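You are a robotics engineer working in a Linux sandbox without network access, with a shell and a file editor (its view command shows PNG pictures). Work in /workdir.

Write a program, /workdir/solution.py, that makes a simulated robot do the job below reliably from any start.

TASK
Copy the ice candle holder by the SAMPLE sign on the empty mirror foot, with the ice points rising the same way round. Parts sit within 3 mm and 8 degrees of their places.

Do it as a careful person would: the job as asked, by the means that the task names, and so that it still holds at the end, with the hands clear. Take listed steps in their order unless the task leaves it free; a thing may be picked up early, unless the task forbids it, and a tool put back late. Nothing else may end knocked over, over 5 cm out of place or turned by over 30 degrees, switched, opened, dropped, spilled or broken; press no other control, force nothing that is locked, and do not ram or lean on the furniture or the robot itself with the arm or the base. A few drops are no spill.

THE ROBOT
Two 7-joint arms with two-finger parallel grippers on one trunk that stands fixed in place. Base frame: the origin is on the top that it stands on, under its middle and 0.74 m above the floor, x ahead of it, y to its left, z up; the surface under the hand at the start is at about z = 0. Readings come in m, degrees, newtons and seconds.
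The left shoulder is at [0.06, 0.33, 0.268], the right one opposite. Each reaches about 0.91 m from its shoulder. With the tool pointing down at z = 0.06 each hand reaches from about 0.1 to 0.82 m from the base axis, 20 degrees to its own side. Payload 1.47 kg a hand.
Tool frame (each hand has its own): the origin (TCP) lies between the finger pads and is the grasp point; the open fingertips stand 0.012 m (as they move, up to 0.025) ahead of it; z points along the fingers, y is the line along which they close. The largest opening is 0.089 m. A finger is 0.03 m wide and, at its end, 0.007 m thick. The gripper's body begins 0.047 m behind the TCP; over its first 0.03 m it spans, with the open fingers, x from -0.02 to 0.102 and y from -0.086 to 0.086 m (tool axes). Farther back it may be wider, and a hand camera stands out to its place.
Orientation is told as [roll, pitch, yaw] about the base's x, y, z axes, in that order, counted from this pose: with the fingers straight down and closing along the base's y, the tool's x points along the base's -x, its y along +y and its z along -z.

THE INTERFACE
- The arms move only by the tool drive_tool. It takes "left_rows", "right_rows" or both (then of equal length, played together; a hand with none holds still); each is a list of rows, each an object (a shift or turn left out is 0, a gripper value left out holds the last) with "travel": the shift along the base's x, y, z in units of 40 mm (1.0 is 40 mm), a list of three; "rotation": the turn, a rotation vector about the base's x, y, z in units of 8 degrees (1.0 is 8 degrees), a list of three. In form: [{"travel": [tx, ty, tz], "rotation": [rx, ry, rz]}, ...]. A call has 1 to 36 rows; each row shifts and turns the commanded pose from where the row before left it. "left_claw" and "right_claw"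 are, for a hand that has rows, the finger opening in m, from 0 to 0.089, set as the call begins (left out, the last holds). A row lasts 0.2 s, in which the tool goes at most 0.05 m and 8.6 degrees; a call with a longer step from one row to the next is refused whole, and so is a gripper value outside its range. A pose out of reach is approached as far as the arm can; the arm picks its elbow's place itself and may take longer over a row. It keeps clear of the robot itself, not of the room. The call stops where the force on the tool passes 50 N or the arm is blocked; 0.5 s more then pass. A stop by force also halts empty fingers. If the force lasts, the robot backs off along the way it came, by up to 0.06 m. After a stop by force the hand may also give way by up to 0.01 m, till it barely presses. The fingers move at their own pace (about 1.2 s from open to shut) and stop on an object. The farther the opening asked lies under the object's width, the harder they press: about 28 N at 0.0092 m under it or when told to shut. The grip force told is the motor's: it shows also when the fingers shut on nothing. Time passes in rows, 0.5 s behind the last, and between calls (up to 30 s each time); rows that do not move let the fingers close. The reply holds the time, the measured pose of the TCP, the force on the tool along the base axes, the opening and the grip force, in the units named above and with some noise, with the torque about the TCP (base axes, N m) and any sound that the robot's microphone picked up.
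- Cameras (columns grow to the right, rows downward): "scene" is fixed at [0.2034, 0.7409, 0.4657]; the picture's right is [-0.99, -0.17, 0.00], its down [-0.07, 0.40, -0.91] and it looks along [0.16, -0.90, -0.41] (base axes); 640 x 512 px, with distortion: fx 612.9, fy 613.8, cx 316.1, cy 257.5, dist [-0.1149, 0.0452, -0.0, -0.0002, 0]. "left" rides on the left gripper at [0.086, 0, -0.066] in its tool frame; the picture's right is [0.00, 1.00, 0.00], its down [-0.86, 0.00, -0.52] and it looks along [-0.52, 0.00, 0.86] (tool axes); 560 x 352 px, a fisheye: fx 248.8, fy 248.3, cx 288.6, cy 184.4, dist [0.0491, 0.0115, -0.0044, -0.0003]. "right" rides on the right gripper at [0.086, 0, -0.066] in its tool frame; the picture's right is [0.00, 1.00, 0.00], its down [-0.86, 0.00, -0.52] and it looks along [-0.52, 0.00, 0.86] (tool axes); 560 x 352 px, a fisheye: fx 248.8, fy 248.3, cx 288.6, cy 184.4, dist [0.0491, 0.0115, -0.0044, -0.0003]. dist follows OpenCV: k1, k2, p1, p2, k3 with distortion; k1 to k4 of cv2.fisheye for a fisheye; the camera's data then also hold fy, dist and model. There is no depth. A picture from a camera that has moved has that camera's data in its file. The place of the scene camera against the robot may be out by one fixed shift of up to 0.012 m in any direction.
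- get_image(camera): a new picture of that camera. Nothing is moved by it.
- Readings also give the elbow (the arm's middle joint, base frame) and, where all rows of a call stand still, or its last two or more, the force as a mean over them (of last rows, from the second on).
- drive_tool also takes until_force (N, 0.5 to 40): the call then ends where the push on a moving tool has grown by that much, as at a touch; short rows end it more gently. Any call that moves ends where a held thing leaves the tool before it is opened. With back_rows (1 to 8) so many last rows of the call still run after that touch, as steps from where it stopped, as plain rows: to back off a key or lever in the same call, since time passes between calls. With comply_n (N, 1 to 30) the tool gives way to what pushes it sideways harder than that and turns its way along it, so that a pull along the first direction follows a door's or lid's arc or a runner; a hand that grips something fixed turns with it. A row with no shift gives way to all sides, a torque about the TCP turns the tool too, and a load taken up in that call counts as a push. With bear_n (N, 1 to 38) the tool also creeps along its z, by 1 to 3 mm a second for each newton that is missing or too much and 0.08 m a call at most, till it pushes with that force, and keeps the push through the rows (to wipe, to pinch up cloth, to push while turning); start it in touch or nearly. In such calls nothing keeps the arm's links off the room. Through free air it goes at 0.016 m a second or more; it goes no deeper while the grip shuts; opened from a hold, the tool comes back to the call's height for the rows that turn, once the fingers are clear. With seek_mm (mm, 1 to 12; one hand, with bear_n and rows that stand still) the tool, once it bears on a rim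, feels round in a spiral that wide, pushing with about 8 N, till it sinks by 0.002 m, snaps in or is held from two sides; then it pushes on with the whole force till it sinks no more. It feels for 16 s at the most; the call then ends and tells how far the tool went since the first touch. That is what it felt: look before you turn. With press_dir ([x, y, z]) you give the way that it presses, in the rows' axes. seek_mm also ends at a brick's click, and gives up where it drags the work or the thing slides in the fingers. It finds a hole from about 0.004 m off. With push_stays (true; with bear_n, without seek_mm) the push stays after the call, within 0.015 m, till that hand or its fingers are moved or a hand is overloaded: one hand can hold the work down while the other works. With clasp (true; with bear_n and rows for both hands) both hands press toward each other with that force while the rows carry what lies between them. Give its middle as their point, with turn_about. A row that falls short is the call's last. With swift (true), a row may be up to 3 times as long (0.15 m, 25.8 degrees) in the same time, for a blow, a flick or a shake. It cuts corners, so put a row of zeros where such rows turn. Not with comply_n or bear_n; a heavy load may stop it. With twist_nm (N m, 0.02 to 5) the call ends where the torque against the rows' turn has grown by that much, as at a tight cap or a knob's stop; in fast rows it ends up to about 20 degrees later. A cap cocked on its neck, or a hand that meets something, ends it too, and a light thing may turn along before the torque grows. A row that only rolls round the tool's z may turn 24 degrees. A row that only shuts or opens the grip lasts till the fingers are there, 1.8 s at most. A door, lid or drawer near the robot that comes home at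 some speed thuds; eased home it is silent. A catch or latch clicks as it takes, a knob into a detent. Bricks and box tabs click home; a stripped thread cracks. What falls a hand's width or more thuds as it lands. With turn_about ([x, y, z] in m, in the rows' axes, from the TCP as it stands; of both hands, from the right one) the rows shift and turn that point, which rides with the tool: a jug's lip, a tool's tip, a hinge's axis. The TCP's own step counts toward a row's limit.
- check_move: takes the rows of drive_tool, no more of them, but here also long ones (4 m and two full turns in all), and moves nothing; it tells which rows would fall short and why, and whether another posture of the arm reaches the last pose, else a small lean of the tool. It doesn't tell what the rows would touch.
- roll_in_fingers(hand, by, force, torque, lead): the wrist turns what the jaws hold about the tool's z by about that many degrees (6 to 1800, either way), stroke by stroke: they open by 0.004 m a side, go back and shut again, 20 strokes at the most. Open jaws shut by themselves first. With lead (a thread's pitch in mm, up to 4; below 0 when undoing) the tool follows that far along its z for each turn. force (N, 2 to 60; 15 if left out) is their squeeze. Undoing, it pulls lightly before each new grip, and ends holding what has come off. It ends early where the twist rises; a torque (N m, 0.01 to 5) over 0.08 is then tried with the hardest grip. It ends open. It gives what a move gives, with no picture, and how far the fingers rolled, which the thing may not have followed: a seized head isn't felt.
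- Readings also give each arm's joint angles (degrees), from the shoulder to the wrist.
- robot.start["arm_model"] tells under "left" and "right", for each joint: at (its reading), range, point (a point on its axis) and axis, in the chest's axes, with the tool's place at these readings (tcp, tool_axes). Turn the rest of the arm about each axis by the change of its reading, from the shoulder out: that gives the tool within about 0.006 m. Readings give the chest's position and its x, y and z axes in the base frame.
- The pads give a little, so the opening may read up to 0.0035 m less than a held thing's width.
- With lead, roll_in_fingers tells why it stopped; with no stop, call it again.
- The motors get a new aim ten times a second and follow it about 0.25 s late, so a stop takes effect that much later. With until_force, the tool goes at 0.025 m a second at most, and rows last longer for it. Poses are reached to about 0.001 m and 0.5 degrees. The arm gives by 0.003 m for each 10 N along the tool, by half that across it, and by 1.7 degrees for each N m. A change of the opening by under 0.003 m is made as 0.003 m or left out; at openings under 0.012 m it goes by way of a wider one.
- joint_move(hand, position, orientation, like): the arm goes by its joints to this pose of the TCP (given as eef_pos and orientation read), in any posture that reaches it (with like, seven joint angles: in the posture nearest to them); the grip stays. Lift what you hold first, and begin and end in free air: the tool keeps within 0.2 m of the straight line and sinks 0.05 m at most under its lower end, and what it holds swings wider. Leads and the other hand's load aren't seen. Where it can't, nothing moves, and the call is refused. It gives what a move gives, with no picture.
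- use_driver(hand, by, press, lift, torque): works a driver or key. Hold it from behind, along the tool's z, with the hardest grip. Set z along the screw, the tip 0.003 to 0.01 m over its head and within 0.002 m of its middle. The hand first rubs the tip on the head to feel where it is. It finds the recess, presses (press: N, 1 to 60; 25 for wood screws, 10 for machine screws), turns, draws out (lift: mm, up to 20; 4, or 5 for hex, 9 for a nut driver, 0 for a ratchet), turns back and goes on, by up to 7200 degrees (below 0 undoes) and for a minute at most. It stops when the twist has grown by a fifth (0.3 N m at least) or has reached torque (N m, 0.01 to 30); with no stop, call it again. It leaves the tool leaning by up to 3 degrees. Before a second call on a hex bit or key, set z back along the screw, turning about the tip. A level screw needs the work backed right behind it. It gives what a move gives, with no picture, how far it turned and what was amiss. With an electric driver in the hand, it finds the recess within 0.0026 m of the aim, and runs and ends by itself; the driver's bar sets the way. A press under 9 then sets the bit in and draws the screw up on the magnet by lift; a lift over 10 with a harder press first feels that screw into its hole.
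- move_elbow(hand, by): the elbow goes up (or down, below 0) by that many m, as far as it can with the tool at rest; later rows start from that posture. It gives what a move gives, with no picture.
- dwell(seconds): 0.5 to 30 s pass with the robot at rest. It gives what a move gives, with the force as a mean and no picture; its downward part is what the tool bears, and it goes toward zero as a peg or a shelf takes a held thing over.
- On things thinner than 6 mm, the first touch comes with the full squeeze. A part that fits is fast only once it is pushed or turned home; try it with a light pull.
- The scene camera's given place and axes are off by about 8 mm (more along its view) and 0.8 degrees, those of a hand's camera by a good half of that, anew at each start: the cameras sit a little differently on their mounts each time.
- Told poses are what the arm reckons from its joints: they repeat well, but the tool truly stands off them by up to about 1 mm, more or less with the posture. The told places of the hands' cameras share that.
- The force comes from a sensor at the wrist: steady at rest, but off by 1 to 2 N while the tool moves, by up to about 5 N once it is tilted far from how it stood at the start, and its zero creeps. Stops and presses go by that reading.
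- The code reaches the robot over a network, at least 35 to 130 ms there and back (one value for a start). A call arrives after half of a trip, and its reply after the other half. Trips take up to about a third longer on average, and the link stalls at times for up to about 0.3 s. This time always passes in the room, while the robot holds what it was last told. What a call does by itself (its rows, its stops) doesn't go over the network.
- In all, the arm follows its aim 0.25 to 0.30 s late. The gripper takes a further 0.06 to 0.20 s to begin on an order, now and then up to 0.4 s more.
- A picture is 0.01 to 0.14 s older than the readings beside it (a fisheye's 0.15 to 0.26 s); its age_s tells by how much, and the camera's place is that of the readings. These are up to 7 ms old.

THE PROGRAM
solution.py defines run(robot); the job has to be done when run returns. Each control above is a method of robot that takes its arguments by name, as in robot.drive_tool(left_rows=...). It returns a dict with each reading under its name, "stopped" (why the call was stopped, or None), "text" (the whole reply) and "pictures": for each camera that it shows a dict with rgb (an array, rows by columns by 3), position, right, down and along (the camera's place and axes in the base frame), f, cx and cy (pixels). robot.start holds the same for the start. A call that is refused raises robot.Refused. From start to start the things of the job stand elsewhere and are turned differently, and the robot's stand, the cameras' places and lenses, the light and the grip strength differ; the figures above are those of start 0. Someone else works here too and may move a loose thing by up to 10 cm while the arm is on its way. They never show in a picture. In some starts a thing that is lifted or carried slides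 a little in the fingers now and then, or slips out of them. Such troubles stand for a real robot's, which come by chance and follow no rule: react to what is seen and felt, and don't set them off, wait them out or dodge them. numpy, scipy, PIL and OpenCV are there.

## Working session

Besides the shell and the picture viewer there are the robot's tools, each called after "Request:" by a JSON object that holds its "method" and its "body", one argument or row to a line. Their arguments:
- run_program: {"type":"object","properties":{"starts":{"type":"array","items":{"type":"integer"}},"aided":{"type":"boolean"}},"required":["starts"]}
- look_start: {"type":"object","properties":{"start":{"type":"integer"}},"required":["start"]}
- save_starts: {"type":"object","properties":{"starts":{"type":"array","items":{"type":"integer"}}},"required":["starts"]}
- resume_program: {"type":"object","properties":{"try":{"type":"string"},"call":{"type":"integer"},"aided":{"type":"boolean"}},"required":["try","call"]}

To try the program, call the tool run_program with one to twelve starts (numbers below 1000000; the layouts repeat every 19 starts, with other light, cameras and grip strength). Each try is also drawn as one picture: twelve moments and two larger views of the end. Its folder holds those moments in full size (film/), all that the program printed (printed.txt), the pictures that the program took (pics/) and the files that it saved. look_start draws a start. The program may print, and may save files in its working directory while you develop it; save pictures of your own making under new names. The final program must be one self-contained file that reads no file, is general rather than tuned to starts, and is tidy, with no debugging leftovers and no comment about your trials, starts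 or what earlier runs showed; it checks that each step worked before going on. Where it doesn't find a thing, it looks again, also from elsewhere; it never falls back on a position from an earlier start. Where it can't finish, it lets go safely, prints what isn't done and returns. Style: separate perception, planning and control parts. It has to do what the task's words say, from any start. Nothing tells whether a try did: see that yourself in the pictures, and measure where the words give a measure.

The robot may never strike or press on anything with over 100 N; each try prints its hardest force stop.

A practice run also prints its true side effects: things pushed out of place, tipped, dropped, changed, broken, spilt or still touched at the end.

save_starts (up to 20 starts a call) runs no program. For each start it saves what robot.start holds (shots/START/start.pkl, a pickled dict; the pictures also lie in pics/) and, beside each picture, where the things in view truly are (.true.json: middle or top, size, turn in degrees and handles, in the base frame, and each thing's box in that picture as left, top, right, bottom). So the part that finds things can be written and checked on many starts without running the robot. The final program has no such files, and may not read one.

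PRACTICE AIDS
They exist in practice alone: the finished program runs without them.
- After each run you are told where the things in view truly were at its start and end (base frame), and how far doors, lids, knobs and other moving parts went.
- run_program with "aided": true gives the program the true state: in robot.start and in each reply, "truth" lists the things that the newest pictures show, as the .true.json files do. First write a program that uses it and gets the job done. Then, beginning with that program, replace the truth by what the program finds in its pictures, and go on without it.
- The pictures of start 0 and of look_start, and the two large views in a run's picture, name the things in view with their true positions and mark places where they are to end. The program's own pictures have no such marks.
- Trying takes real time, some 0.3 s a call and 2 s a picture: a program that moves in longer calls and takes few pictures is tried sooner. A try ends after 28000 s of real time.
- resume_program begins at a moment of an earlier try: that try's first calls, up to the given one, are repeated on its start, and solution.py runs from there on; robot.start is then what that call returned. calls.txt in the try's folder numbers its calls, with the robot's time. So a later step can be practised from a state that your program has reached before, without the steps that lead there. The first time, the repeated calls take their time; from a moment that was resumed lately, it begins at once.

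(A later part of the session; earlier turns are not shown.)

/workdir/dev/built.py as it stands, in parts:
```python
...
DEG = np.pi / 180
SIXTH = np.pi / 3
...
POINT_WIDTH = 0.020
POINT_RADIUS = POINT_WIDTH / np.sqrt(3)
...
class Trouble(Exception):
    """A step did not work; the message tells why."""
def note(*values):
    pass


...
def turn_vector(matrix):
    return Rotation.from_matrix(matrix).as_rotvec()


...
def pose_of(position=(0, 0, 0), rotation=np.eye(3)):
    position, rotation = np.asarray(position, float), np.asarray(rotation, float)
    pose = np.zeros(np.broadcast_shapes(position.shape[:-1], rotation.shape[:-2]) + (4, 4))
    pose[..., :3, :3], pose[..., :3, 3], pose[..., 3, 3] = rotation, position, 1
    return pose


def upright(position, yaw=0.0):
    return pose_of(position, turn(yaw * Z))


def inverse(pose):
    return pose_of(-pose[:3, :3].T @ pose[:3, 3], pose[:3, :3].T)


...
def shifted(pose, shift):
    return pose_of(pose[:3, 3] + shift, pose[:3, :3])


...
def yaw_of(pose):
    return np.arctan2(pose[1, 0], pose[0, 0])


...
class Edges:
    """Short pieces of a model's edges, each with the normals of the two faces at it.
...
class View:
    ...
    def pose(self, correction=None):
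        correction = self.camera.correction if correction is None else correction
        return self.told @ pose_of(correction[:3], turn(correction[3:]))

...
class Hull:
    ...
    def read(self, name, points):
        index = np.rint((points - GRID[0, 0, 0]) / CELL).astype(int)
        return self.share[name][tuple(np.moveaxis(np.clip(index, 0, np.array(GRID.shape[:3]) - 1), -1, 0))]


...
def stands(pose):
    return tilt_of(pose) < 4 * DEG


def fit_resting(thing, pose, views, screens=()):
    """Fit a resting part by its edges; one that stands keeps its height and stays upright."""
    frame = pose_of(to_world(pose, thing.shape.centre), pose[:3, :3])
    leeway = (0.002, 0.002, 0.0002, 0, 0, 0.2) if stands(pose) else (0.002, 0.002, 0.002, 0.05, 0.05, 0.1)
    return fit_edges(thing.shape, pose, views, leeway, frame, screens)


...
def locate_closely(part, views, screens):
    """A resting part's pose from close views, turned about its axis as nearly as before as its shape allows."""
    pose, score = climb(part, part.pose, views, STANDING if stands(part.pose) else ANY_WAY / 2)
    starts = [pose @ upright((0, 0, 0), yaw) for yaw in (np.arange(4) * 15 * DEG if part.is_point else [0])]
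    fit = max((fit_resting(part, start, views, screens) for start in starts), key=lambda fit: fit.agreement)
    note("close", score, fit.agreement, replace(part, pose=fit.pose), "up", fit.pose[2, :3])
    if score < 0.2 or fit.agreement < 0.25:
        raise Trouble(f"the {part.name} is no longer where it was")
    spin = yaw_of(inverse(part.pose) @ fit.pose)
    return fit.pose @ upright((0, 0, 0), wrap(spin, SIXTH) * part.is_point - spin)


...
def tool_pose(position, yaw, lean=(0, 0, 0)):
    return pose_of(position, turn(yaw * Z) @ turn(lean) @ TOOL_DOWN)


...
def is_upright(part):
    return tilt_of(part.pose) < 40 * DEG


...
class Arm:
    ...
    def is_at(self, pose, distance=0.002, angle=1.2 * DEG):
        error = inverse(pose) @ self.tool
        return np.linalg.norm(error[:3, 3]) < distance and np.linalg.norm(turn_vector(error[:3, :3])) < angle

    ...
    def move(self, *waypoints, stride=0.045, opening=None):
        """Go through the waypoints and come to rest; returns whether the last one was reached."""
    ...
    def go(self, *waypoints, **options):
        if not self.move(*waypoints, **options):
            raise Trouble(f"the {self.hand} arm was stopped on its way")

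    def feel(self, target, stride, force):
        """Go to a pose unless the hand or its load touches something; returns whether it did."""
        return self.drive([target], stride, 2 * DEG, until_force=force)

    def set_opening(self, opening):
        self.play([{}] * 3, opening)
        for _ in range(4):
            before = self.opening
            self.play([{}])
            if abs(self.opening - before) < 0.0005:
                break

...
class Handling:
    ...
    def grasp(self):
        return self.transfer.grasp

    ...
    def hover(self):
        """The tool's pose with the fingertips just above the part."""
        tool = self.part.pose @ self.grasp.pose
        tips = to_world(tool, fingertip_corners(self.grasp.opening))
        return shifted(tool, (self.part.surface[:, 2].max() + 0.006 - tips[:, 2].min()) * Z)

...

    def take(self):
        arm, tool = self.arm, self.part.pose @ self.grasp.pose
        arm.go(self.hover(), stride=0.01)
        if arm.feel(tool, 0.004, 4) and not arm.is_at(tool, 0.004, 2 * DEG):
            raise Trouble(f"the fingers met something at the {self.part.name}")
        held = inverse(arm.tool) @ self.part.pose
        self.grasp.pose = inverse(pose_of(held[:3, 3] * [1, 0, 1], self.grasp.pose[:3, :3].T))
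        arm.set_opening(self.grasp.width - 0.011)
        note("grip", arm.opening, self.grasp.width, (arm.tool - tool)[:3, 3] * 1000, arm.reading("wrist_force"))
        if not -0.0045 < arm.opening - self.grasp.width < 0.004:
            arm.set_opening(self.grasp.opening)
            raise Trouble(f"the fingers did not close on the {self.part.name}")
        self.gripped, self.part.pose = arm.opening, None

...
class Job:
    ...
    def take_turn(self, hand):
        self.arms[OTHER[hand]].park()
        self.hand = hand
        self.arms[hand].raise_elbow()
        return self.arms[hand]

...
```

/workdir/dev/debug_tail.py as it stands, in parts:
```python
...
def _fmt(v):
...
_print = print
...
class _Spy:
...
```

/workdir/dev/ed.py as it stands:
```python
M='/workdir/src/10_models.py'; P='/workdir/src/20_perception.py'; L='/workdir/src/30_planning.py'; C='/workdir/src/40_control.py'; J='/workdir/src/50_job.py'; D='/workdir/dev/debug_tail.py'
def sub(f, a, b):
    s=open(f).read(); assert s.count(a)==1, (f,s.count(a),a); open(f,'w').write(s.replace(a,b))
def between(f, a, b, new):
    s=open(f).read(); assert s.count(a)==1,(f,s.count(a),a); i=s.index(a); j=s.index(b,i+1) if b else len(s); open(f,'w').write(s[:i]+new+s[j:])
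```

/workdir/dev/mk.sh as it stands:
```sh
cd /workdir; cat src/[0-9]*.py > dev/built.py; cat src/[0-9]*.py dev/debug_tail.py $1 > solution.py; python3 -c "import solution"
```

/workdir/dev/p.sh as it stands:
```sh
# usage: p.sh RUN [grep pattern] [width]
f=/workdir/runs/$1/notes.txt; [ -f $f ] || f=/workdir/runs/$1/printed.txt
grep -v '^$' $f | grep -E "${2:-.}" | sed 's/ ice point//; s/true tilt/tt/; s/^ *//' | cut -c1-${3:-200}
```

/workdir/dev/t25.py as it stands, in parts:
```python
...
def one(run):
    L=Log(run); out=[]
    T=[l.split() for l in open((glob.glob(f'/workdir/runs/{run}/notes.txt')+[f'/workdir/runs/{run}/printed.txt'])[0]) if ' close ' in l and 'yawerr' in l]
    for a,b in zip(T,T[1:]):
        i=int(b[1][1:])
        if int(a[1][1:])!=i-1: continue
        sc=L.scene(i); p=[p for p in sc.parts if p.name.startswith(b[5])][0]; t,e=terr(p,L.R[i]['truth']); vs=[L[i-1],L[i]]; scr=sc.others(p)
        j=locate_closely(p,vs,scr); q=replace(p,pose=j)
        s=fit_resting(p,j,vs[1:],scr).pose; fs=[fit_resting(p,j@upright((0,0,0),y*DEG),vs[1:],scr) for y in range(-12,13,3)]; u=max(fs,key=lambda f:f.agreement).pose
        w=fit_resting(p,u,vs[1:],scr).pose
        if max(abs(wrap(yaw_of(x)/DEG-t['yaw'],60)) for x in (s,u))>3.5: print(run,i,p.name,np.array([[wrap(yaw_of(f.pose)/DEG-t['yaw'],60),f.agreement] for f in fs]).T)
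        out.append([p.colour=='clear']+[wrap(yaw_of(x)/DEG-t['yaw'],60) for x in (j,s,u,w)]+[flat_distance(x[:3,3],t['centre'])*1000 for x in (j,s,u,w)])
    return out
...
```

View /workdir/v/a.png

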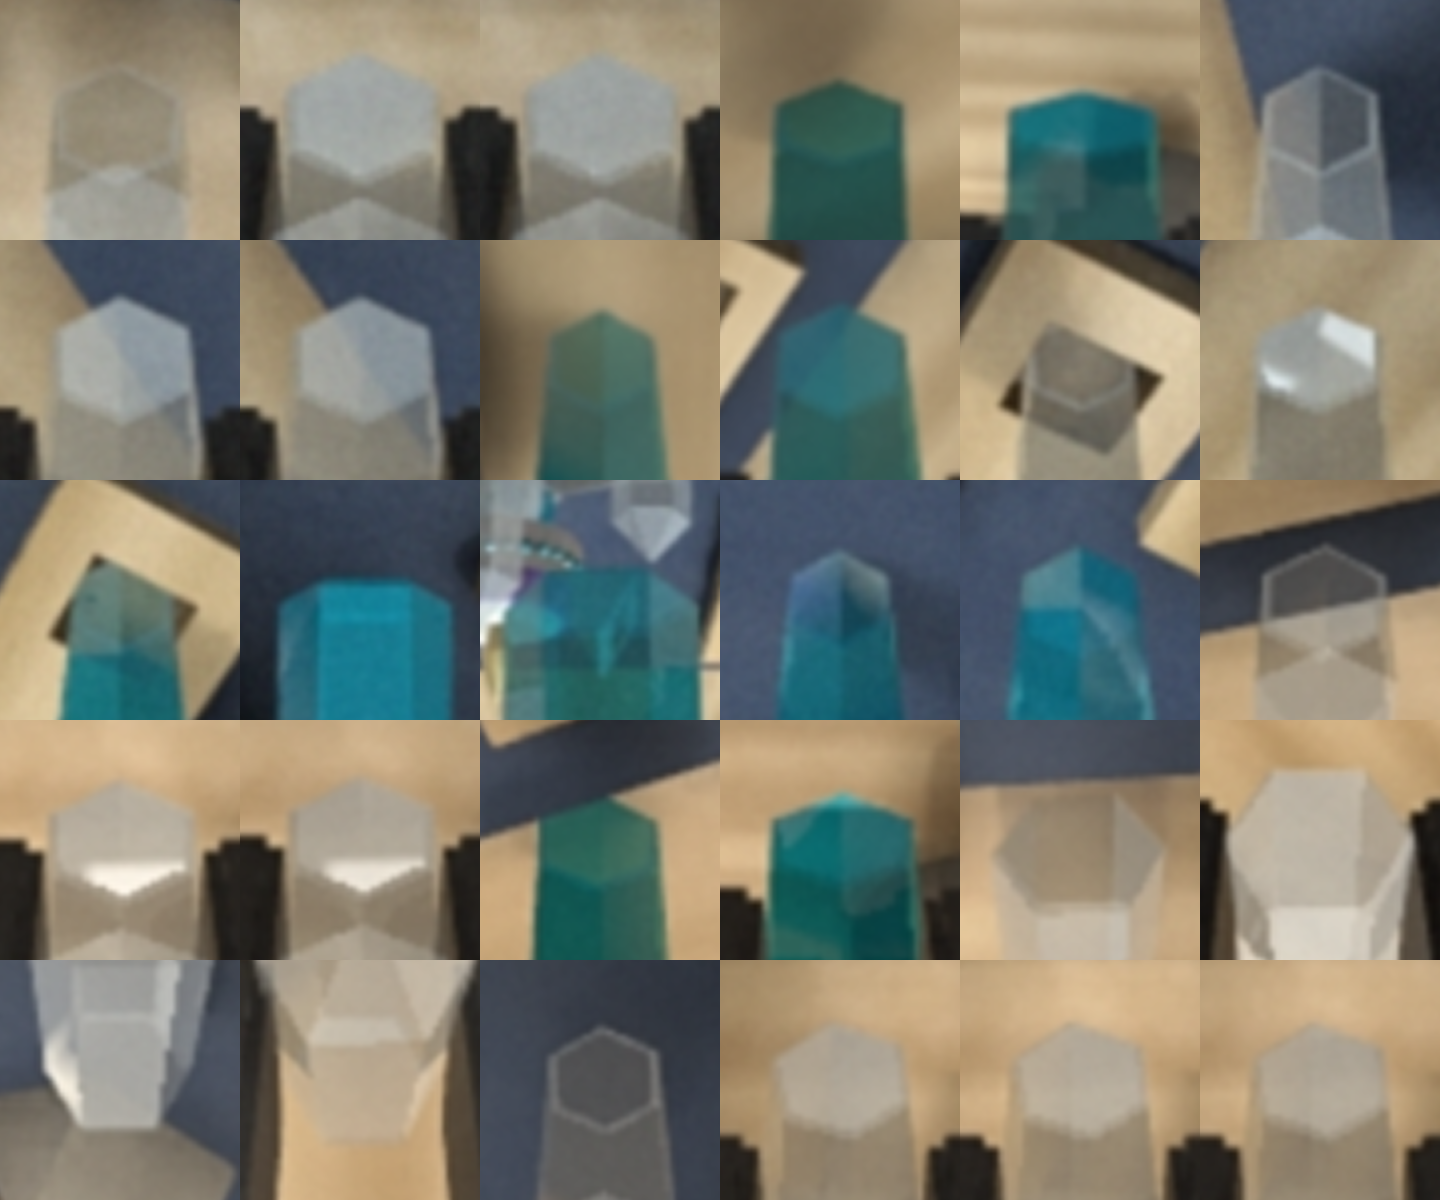

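```bash
cd /workdir/dev && export OMP_NUM_THREADS=1 && python3 - <<'EOF'
s=open('t25.py').read()
s=s.replace("        j=locate_closely","""        import copy; sh=copy.copy(p.shape); keep=sh.edges.middle[:,2]>0.002; sh.edges=Edges(*(v[keep] for v in vars(sh.edges).values())); p=replace(p,shape=sh)
        j=locate_closely""")
open('t25b.py','w').write(s)
EOF
python3 t25b.py $(ls ../runs | grep -E '^0(09|10)'); sh p.sh 009_start10 | awk '$1>=300 && $1<=380' | cut -c1-200
```

```text
009_start10 47 78 mm teal ice point [[  8.35   9.47 -28.92 -28.83 -28.59 -26.   -25.62 -21.56 -14.46]
 [  0.43   0.41   0.35   0.37   0.37   0.36   0.4    0.41   0.31]]
009_start16 45 90 mm clear ice point [[-9.18 -8.98  0.61  0.54  0.63  6.03  6.22  6.41  6.71]
 [ 0.47  0.47  0.5   0.5   0.5   0.54  0.56  0.55  0.55]]
009_start17 45 90 mm clear ice point [[-6.22 -5.96 -5.79 -1.44 -1.15 -1.   -0.65  7.16  7.53]
 [ 0.52  0.52  0.52  0.51  0.51  0.51  0.5   0.5   0.49]]
009_start12 135 66 mm clear ice point [[-0.5  -0.29 -0.11  8.37  8.61  8.78  8.9   9.05  9.26]
 [ 0.63  0.63  0.63  0.54  0.54  0.54  0.54  0.54  0.54]]
009_start13 45 90 mm clear ice point [[-5.47 -5.31 -5.03  0.4   0.64  0.73  1.03  6.95  6.99]
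 [ 0.5   0.51  0.51  0.51  0.51  0.49  0.51  0.5   0.5 ]]
009_start15 96 90 mm clear ice point [[-10.17  -8.93   0.59   1.07   1.42   1.68   6.59   6.98   7.26]
 [  0.48   0.45   0.49   0.53   0.54   0.54   0.51   0.51   0.54]]
010_start12 67 90 mm clear ice point [[-5.76 -5.65 -5.54  1.57  1.61  2.17  2.36  2.55  2.95]
 [ 0.56  0.57  0.56  0.52  0.52  0.51  0.51  0.51  0.51]]
010_start5 59 90 mm clear ice point [[-6.5  -6.36 -6.26  1.47  1.91  2.22  2.74  8.7   8.87]
 [ 0.48  0.48  0.48  0.49  0.49  0.47  0.47  0.5   0.5 ]]
46 mean [-0.46 -0.53  0.07  0.2   0.84  0.89  0.88  0.9 ] rms [4.02 4.26 1.41 1.08 1.24 1.31 1.29 1.3 ] max [26.46 28.59  8.35  5.94  6.54  6.61  6.48  6.44]
47 mean [-0.58  0.11  0.14  0.08  0.78  0.91  0.92  0.92] rms [2.9  1.58 2.58 2.5  0.91 1.04 1.05 1.05] max [10.28  8.61  8.87  8.77  2.25  2.02  2.02  2.04]
[[  0.   -26.46 -28.59   8.35   5.94   6.54   6.61   6.48   6.44]
 [  1.     4.91   2.38   2.32   2.33   0.63   1.22   1.22   1.23]
 [  1.    10.28   8.61  -0.11  -0.45   0.99   1.49   1.52   1.51]
 [  1.    -0.39   0.64  -5.31  -5.2    0.42   0.36   0.6    0.6 ]
 [  1.    -3.62  -0.72   0.39  -0.3    0.33   0.2    0.2    0.2 ]
 [  1.    -3.99  -0.1    0.88   0.33   1.22   1.18   1.21   1.19]
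 [  1.     0.71   1.42   7.26   6.85   2.     1.71   1.43   1.42]
 [  1.     0.52   0.63   6.22   6.25   0.95   1.37   1.6    1.63]
 [  1.     7.64   1.56   1.56   0.92   1.37   1.44   1.44   1.4 ]
 [  1.    -0.68  -1.15  -5.96  -5.93   1.32   1.51   1.26   1.27]
 [  1.     0.59   1.61  -5.65  -5.48   0.56   0.38   0.75   0.76]
 [  1.    -6.43  -0.34  -1.17   0.09   1.17   1.23   1.19   1.25]
 [  1.    -3.86   0.45   0.29   0.66   1.14   1.04   1.04   1.06]
 [  1.    -3.68  -0.7   -0.94  -0.49   0.44   0.56   0.56   0.57]
 [  1.     0.51   1.91   8.87   8.77   0.61   0.33   0.4    0.42]
 [  1.    -4.56  -1.15   0.24  -0.3    0.65   0.44   0.39   0.39]]
301 v49 moved again [0.40 0.10 -0.08] [47.7 0.30 -5.3 129.5 2.2 44.2 -19.2] [-0.10 0.30 -0.10] clock: 300.7
301 v50 foot [-0.03 0.18 -0.16] 0.039 0.8556
301 v50 plan candle cup seat 1440 right seat cost 2.04 open 0.063 len 0.013 pick [444.2 -301.3 71.5] yaw -127 lean [-0.00 0.00] place [362.6 15.7 91.5] yaw 180 lean [-0.00 0.00]
304 v51 close 0.4187 1 candle cu at [445.0 -301.2 30.8] tilt 0.0 | err [0.00 0.79 -0.25] tt 0 up [-0.00 0.00 1.00]
308 v52 close 0.4701 0.7551 candle cu at [445.2 -301.2 30.9] tilt 0.0 | err [0.19 0.77 -0.09] tt 0 up [-0.00 -0.00 1.00]
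314 v52 grip 0.0456 0.045 [0.21 -0.17 0.37] [-0.20 -0.10 0.60]
320 v53 in hand [-0.42 0.27 0.32] [0.07 -2.5 0.00] 0.7938 0.8913 0.0456 candle cu at [363.7 15.9 167.5] tilt 2.4 | err [-0.27 -0.12 0.50] tt 1
320 v53 foot [-0.97 -0.68 -0.11] -0.04206 0.8201
323 v54 in hand [-11.6 0.10 2.1] [0.01 -10.4 0.00] 0.6978 0.9071 0.0456 candle cu at [355.7 15.2 73.0] tilt 10.5 | err [-6.3 -0.77 -3.0] tt 3
323 v54 foot [0.27 -0.04 -0.10] -0.423 0.5277
328 v54 stopped  [0.00 -0.20 -0.30] [-0.03 0.04 0.00]
328 v54 down [0.04 0.18 8.5]
329 v54 stopped  [-0.10 0.00 -0.40] [-0.06 0.03 0.00]
329 v54 down [0.04 0.48 8.5]
335 v54 stopped  [-0.20 -0.20 -0.40] [-0.02 0.02 0.01]
335 v54 down [1.5 0.28 8.7]
337 v54 stopped  [-0.10 0.10 -0.80] [-0.06 0.00 -0.01]
337 v54 down [1.6 0.58 8.6]
343 v54 stopped  [0.00 0.10 -0.50] [-0.08 0.01 -0.02]
343 v54 down [-1.6 -0.32 8.3]
345 v54 stopped  [-0.20 -0.20 -0.50] [-0.02 0.02 -0.01]
345 v54 down [-1.5 -0.12 8.3]
347 v55 in hand [3.6 0.04 -1.5] [0.01 2.2 0.00] 0.926 0.926 0.0456 candle cu at [363.8 14.5 77.1] tilt 2.2 | err [-2.2 -0.45 -1.9] tt 13
347 v55 foot [0.56 0.01 -0.36] 0.3198 0.5364
352 v55 stopped  [-0.10 0.10 -0.50] [-0.05 -0.02 -0.01]
352 v55 down [0.34 0.45 10.9]
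354 v55 stopped  [0.10 0.20 -0.40] [-0.01 -0.03 -0.01]
354 v55 down [0.24 0.25 10.9]
359 v55 stopped  [0.10 -0.20 -0.30] [-0.02 0.02 -0.01]
359 v55 down [1.1 0.05 11.1]
361 v55 stopped  [-0.20 0.00 -0.20] [-0.04 0.02 0.00]
361 v55 down [1.1 0.45 11.1]
366 v55 stopped  [-0.20 -0.20 -0.50] [-0.02 -0.02 -0.01]
366 v55 down [-1.2 -0.15 10.6]
368 v55 stopped  [-0.10 -0.10 -0.20] [-0.05 0.03 -0.01]
368 v55 down [-1.1 0.25 10.6]
373 v55 stopped  [-0.30 -0.50 -0.20] [0.00 0.01 -0.01]
373 v55 down [0.54 0.95 10.9]
375 v55 stopped  [-0.20 -0.10 -0.20] [-0.03 0.05 0.00]
375 v55 down [0.54 1.4 10.9]
```

```bash
cd /workdir/dev && export OMP_NUM_THREADS=1 && cat > /tmp/e5.py <<'EOF'
from ed import *
between(C,'    def take(self):','        note("grip"','''    def close_on(self, pose):
        """Bring the open fingers round the part, taken to be in this pose, and close them."""
        arm, tool = self.arm, pose @ self.grasp.pose
        if arm.feel(tool, 0.004, 4) and not arm.is_at(tool, 0.004, 2 * DEG):
            raise Trouble(f"the fingers met something at the {self.part.name}")
        held = inverse(arm.tool) @ pose
        self.grasp.pose = inverse(pose_of(held[:3, 3] * [1, 0, 1], self.grasp.pose[:3, :3].T))
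        arm.set_opening(self.grasp.width - 0.011)
''')
sub(C,'''        if not -0.0045 < arm.opening''','''
    def square_up(self):
        """A point that is not gripped flat keeps the fingers apart: grip anew, turned one way or else the other."""
        twist = SIXTH / 2 - np.arccos(min(self.arm.opening / (2 * POINT_RADIUS), 1))
        for way in (1, -1):
            if self.arm.opening > POINT_WIDTH + 0.0007:
                self.arm.set_opening(self.grasp.opening)
                self.close_on(self.part.pose @ upright((0, 0, 0), way * twist))

    def take(self):
        arm = self.arm
        arm.go(self.hover(), stride=0.01)
        self.close_on(self.part.pose)
        if self.part.is_point and is_upright(self.part):
            self.square_up()
        if not -0.0045 < arm.opening''')
sub(P,'''    spin = yaw_of(inverse(part.pose) @ fit.pose)''','''    if stands(fit.pose):
        fit = fit_resting(part, fit.pose, views[-1:], screens)
    spin = yaw_of(inverse(part.pose) @ fit.pose)''')
EOF
PYTHONPATH=. python3 /tmp/e5.py; cat > x2.py <<'EOF'


def run(robot):
    job = Job(_Spy(robot)); arm = job.take_turn("right"); rng = np.random.default_rng(1)
    e = lambda t: _fmt((arm.tool - t)[:2, 3] * 1000) + _fmt(turn_vector(arm.tool[:3,:3] @ t[:3,:3].T)[:2] / DEG)
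    for k in range(8):
        t = tool_pose([rng.uniform(.3, .42), rng.uniform(-.1, .03), 0.17], rng.uniform(120, 270) * DEG)
        arm.move(shifted(t, [-0.12, -0.05, .1])); arm.move(shifted(t, 0.1 * Z), stride=.03); s = e(t)
        arm.feel(shifted(t, 0.006 * Z), .005, 5); s += " near" + e(t)
        t = shifted(t, np.r_[rng.normal(size=2) * .0004, 0])
        for off in ([0, 0, 0], [.0012, 0, 0]):
            u = shifted(t, off); arm.feel(u, .003, 4); s += "\n     hover" + e(u)
            arm.feel(shifted(u, -0.005 * Z), .001, 6); s += " down" + e(u)
            arm.move(u, stride=.005); s += " up" + e(u)
        _print(s)
EOF
sh mk.sh dev/x2.py
```

```text
(no output)
```

Request:
{"method": "run_program", "body": {
  "starts": [10],
  "aided": true
}}

```text
start 10: the program ran to its end; ended at 165 s after 73 calls; force stops 0; side effects: none; picture: runs/011_start10/film.png
truly, at the start (base frame, m): empty mirror foot middle [0.363, 0.015, 0.02], turned -90.0 degrees; stemmed candle cup middle [0.445, -0.302, 0.031], turned 148.0 degrees; purple tea light middle [0.387, -0.215, 0.028], turned -15.0 degrees; clear ice point middle [0.184, 0.217, 0.021], turned 44.0 degrees; teal ice point middle [0.171, 0.268, 0.027], turned 48.0 degrees; clear ice point middle [0.225, -0.156, 0.041], turned -130.0 degrees; teal ice point middle [0.188, 0.113, 0.039], turned -62.0 degrees; clear ice point middle [0.298, -0.23, 0.057], turned -90.0 degrees; teal ice point middle [0.298, -0.11, 0.063], turned -90.0 degrees; finished ice candle holder middle [0.453, 0.18, 0.064], turned -90.0 degrees; sample sign middle [0.338, 0.21, 0.022], turned -90.0 degrees; left ice rack middle [0.263, 0.18, 0.016], turned -90.0 degrees; goblet stand middle [0.413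, -0.12, 0.018], turned -90.0 degrees; right ice rack middle [0.298, -0.17, 0.016], turned -90.0 degrees; blue project board middle [0.373, 0.015, 0.004], turned -90.0 degrees
truly, at the end (base frame, m): empty mirror foot middle [0.363, 0.015, 0.02], turned -90.0 degrees; stemmed candle cup middle [0.445, -0.302, 0.031], turned 148.0 degrees; purple tea light middle [0.387, -0.215, 0.028], turned -15.0 degrees; clear ice point middle [0.184, 0.217, 0.021], turned 44.0 degrees; teal ice point middle [0.171, 0.268, 0.027], turned 48.0 degrees; clear ice point middle [0.225, -0.156, 0.041], turned -130.0 degrees; teal ice point middle [0.188, 0.113, 0.039], turned -62.0 degrees; clear ice point middle [0.298, -0.23, 0.057], turned -90.0 degrees; teal ice point middle [0.298, -0.11, 0.063], turned -90.0 degrees; blue project board middle [0.373, 0.015, 0.004], turned -90.0 degrees; goblet stand middle [0.413, -0.12, 0.018], turned -90.0 degrees; right ice rack middle [0.298, -0.17, 0.016], turned -90.0 degrees; left ice rack middle [0.263, 0.18, 0.016], turned -90.0 degrees; finished ice candle holder middle [0.453, 0.18, 0.064], turned -90.0 degrees; sample sign middle [0.338, 0.21, 0.022], turned -90.0 degrees
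[0.48 -0.86][0.20 0.09] near[0.38 -0.16][0.14 0.02]
     hover[0.30 -0.02][0.14 0.02] down[0.50 -0.12][0.14 0.02] up[0.20 -0.42][0.14 0.02]
     hover[0.10 -0.32][0.20 0.10] down[0.10 -0.62][0.20 0.10] up[0.10 0.08][-0.08 0.06]
[0.30 -0.40][-0.10 -0.00] near[0.00 -0.50][-0.10 -0.00]
     hover[-0.05 -0.62][-0.10 -0.00] down[0.25 0.48][-0.10 -0.00] up[-0.15 0.28][-0.10 -0.00]
     hover[-0.15 0.38][-0.10 -0.00] down[-0.35 0.28][-0.10 -0.00] up[0.45 -0.02][-0.10 -0.00]
[-0.52 0.14][-0.13 -0.18] near[-0.32 -0.06][-0.13 -0.18]
     hover[0.14 0.03][-0.13 -0.18] down[-0.16 0.33][-0.13 -0.18] up[0.04 0.13][-0.13 -0.18]
     hover[-0.16 -0.57][0.02 0.10] down[-0.06 -0.57][0.02 0.10] up[-0.26 -0.57][0.02 0.10]
[0.18 -0.23][0.20 0.00] near[-0.02 -0.73][0.20 0.00]
     hover[0.39 -0.32][0.20 0.00] down[-0.41 -0.12][0.20 0.00] up[0.19 -0.42][0.20 0.00]
     hover[-0.01 0.08][-0.30 -0.00] down[-0.11 0.08][-0.30 -0.00] up[0.09 0.18][-0.30 -0.00]
[-0.04 0.05][-0.04 0.20] near[0.06 -0.25][-0.04 0.20]
     hover[0.15 -0.27][-0.04 0.20] down[0.15 0.03][-0.04 0.20] up[-0.05 -0.07][-0.04 0.20]
     hover[-0.05 -0.17][-0.04 0.20] down[-0.05 -0.07][-0.03 -0.31] up[-0.15 -0.07][-0.03 -0.31]
[0.03 -0.06][0.09 -0.03] near[0.03 0.34][0.09 -0.03]
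     hover[0.14 -0.05][0.09 -0.03] down[-0.36 0.15][0.09 -0.03] up[-0.06 -0.05][0.09 -0.03]
     hover[-0.16 0.15][0.09 -0.03] down[0.14 0.35][0.09 -0.03] up[-0.16 0.15][0.09 -0.03]
[0.30 0.05][0.17 -0.11] near[-0.00 0.45][0.17 -0.11]
     hover[0.08 0.09][-0.06 -0.08] down[0.08 0.09][-0.11 -0.17] up[-0.22 0.09][-0.11 -0.17]
     hover[-0.42 0.19][-0.06 -0.08] down[-0.32 0.39][-0.11 -0.17] up[0.68 0.19][-0.06 -0.08]
[0.45 -0.12][0.21 -0.07] near[0.25 -0.12][0.21 -0.07]
     hover[0.28 -0.06][0.21 -0.07] down[0.18 -0.06][-0.10 -0.02] up[-0.02 -0.06][-0.10 -0.02]
     hover[-0.22 -0.16][-0.10 -0.02] down[-0.22 -0.06][-0.10 -0.02] up[0.08 0.44][-0.10 -0.02]
```

```bash
cd /workdir/dev && sh mk.sh
```

```text
(no output)
```

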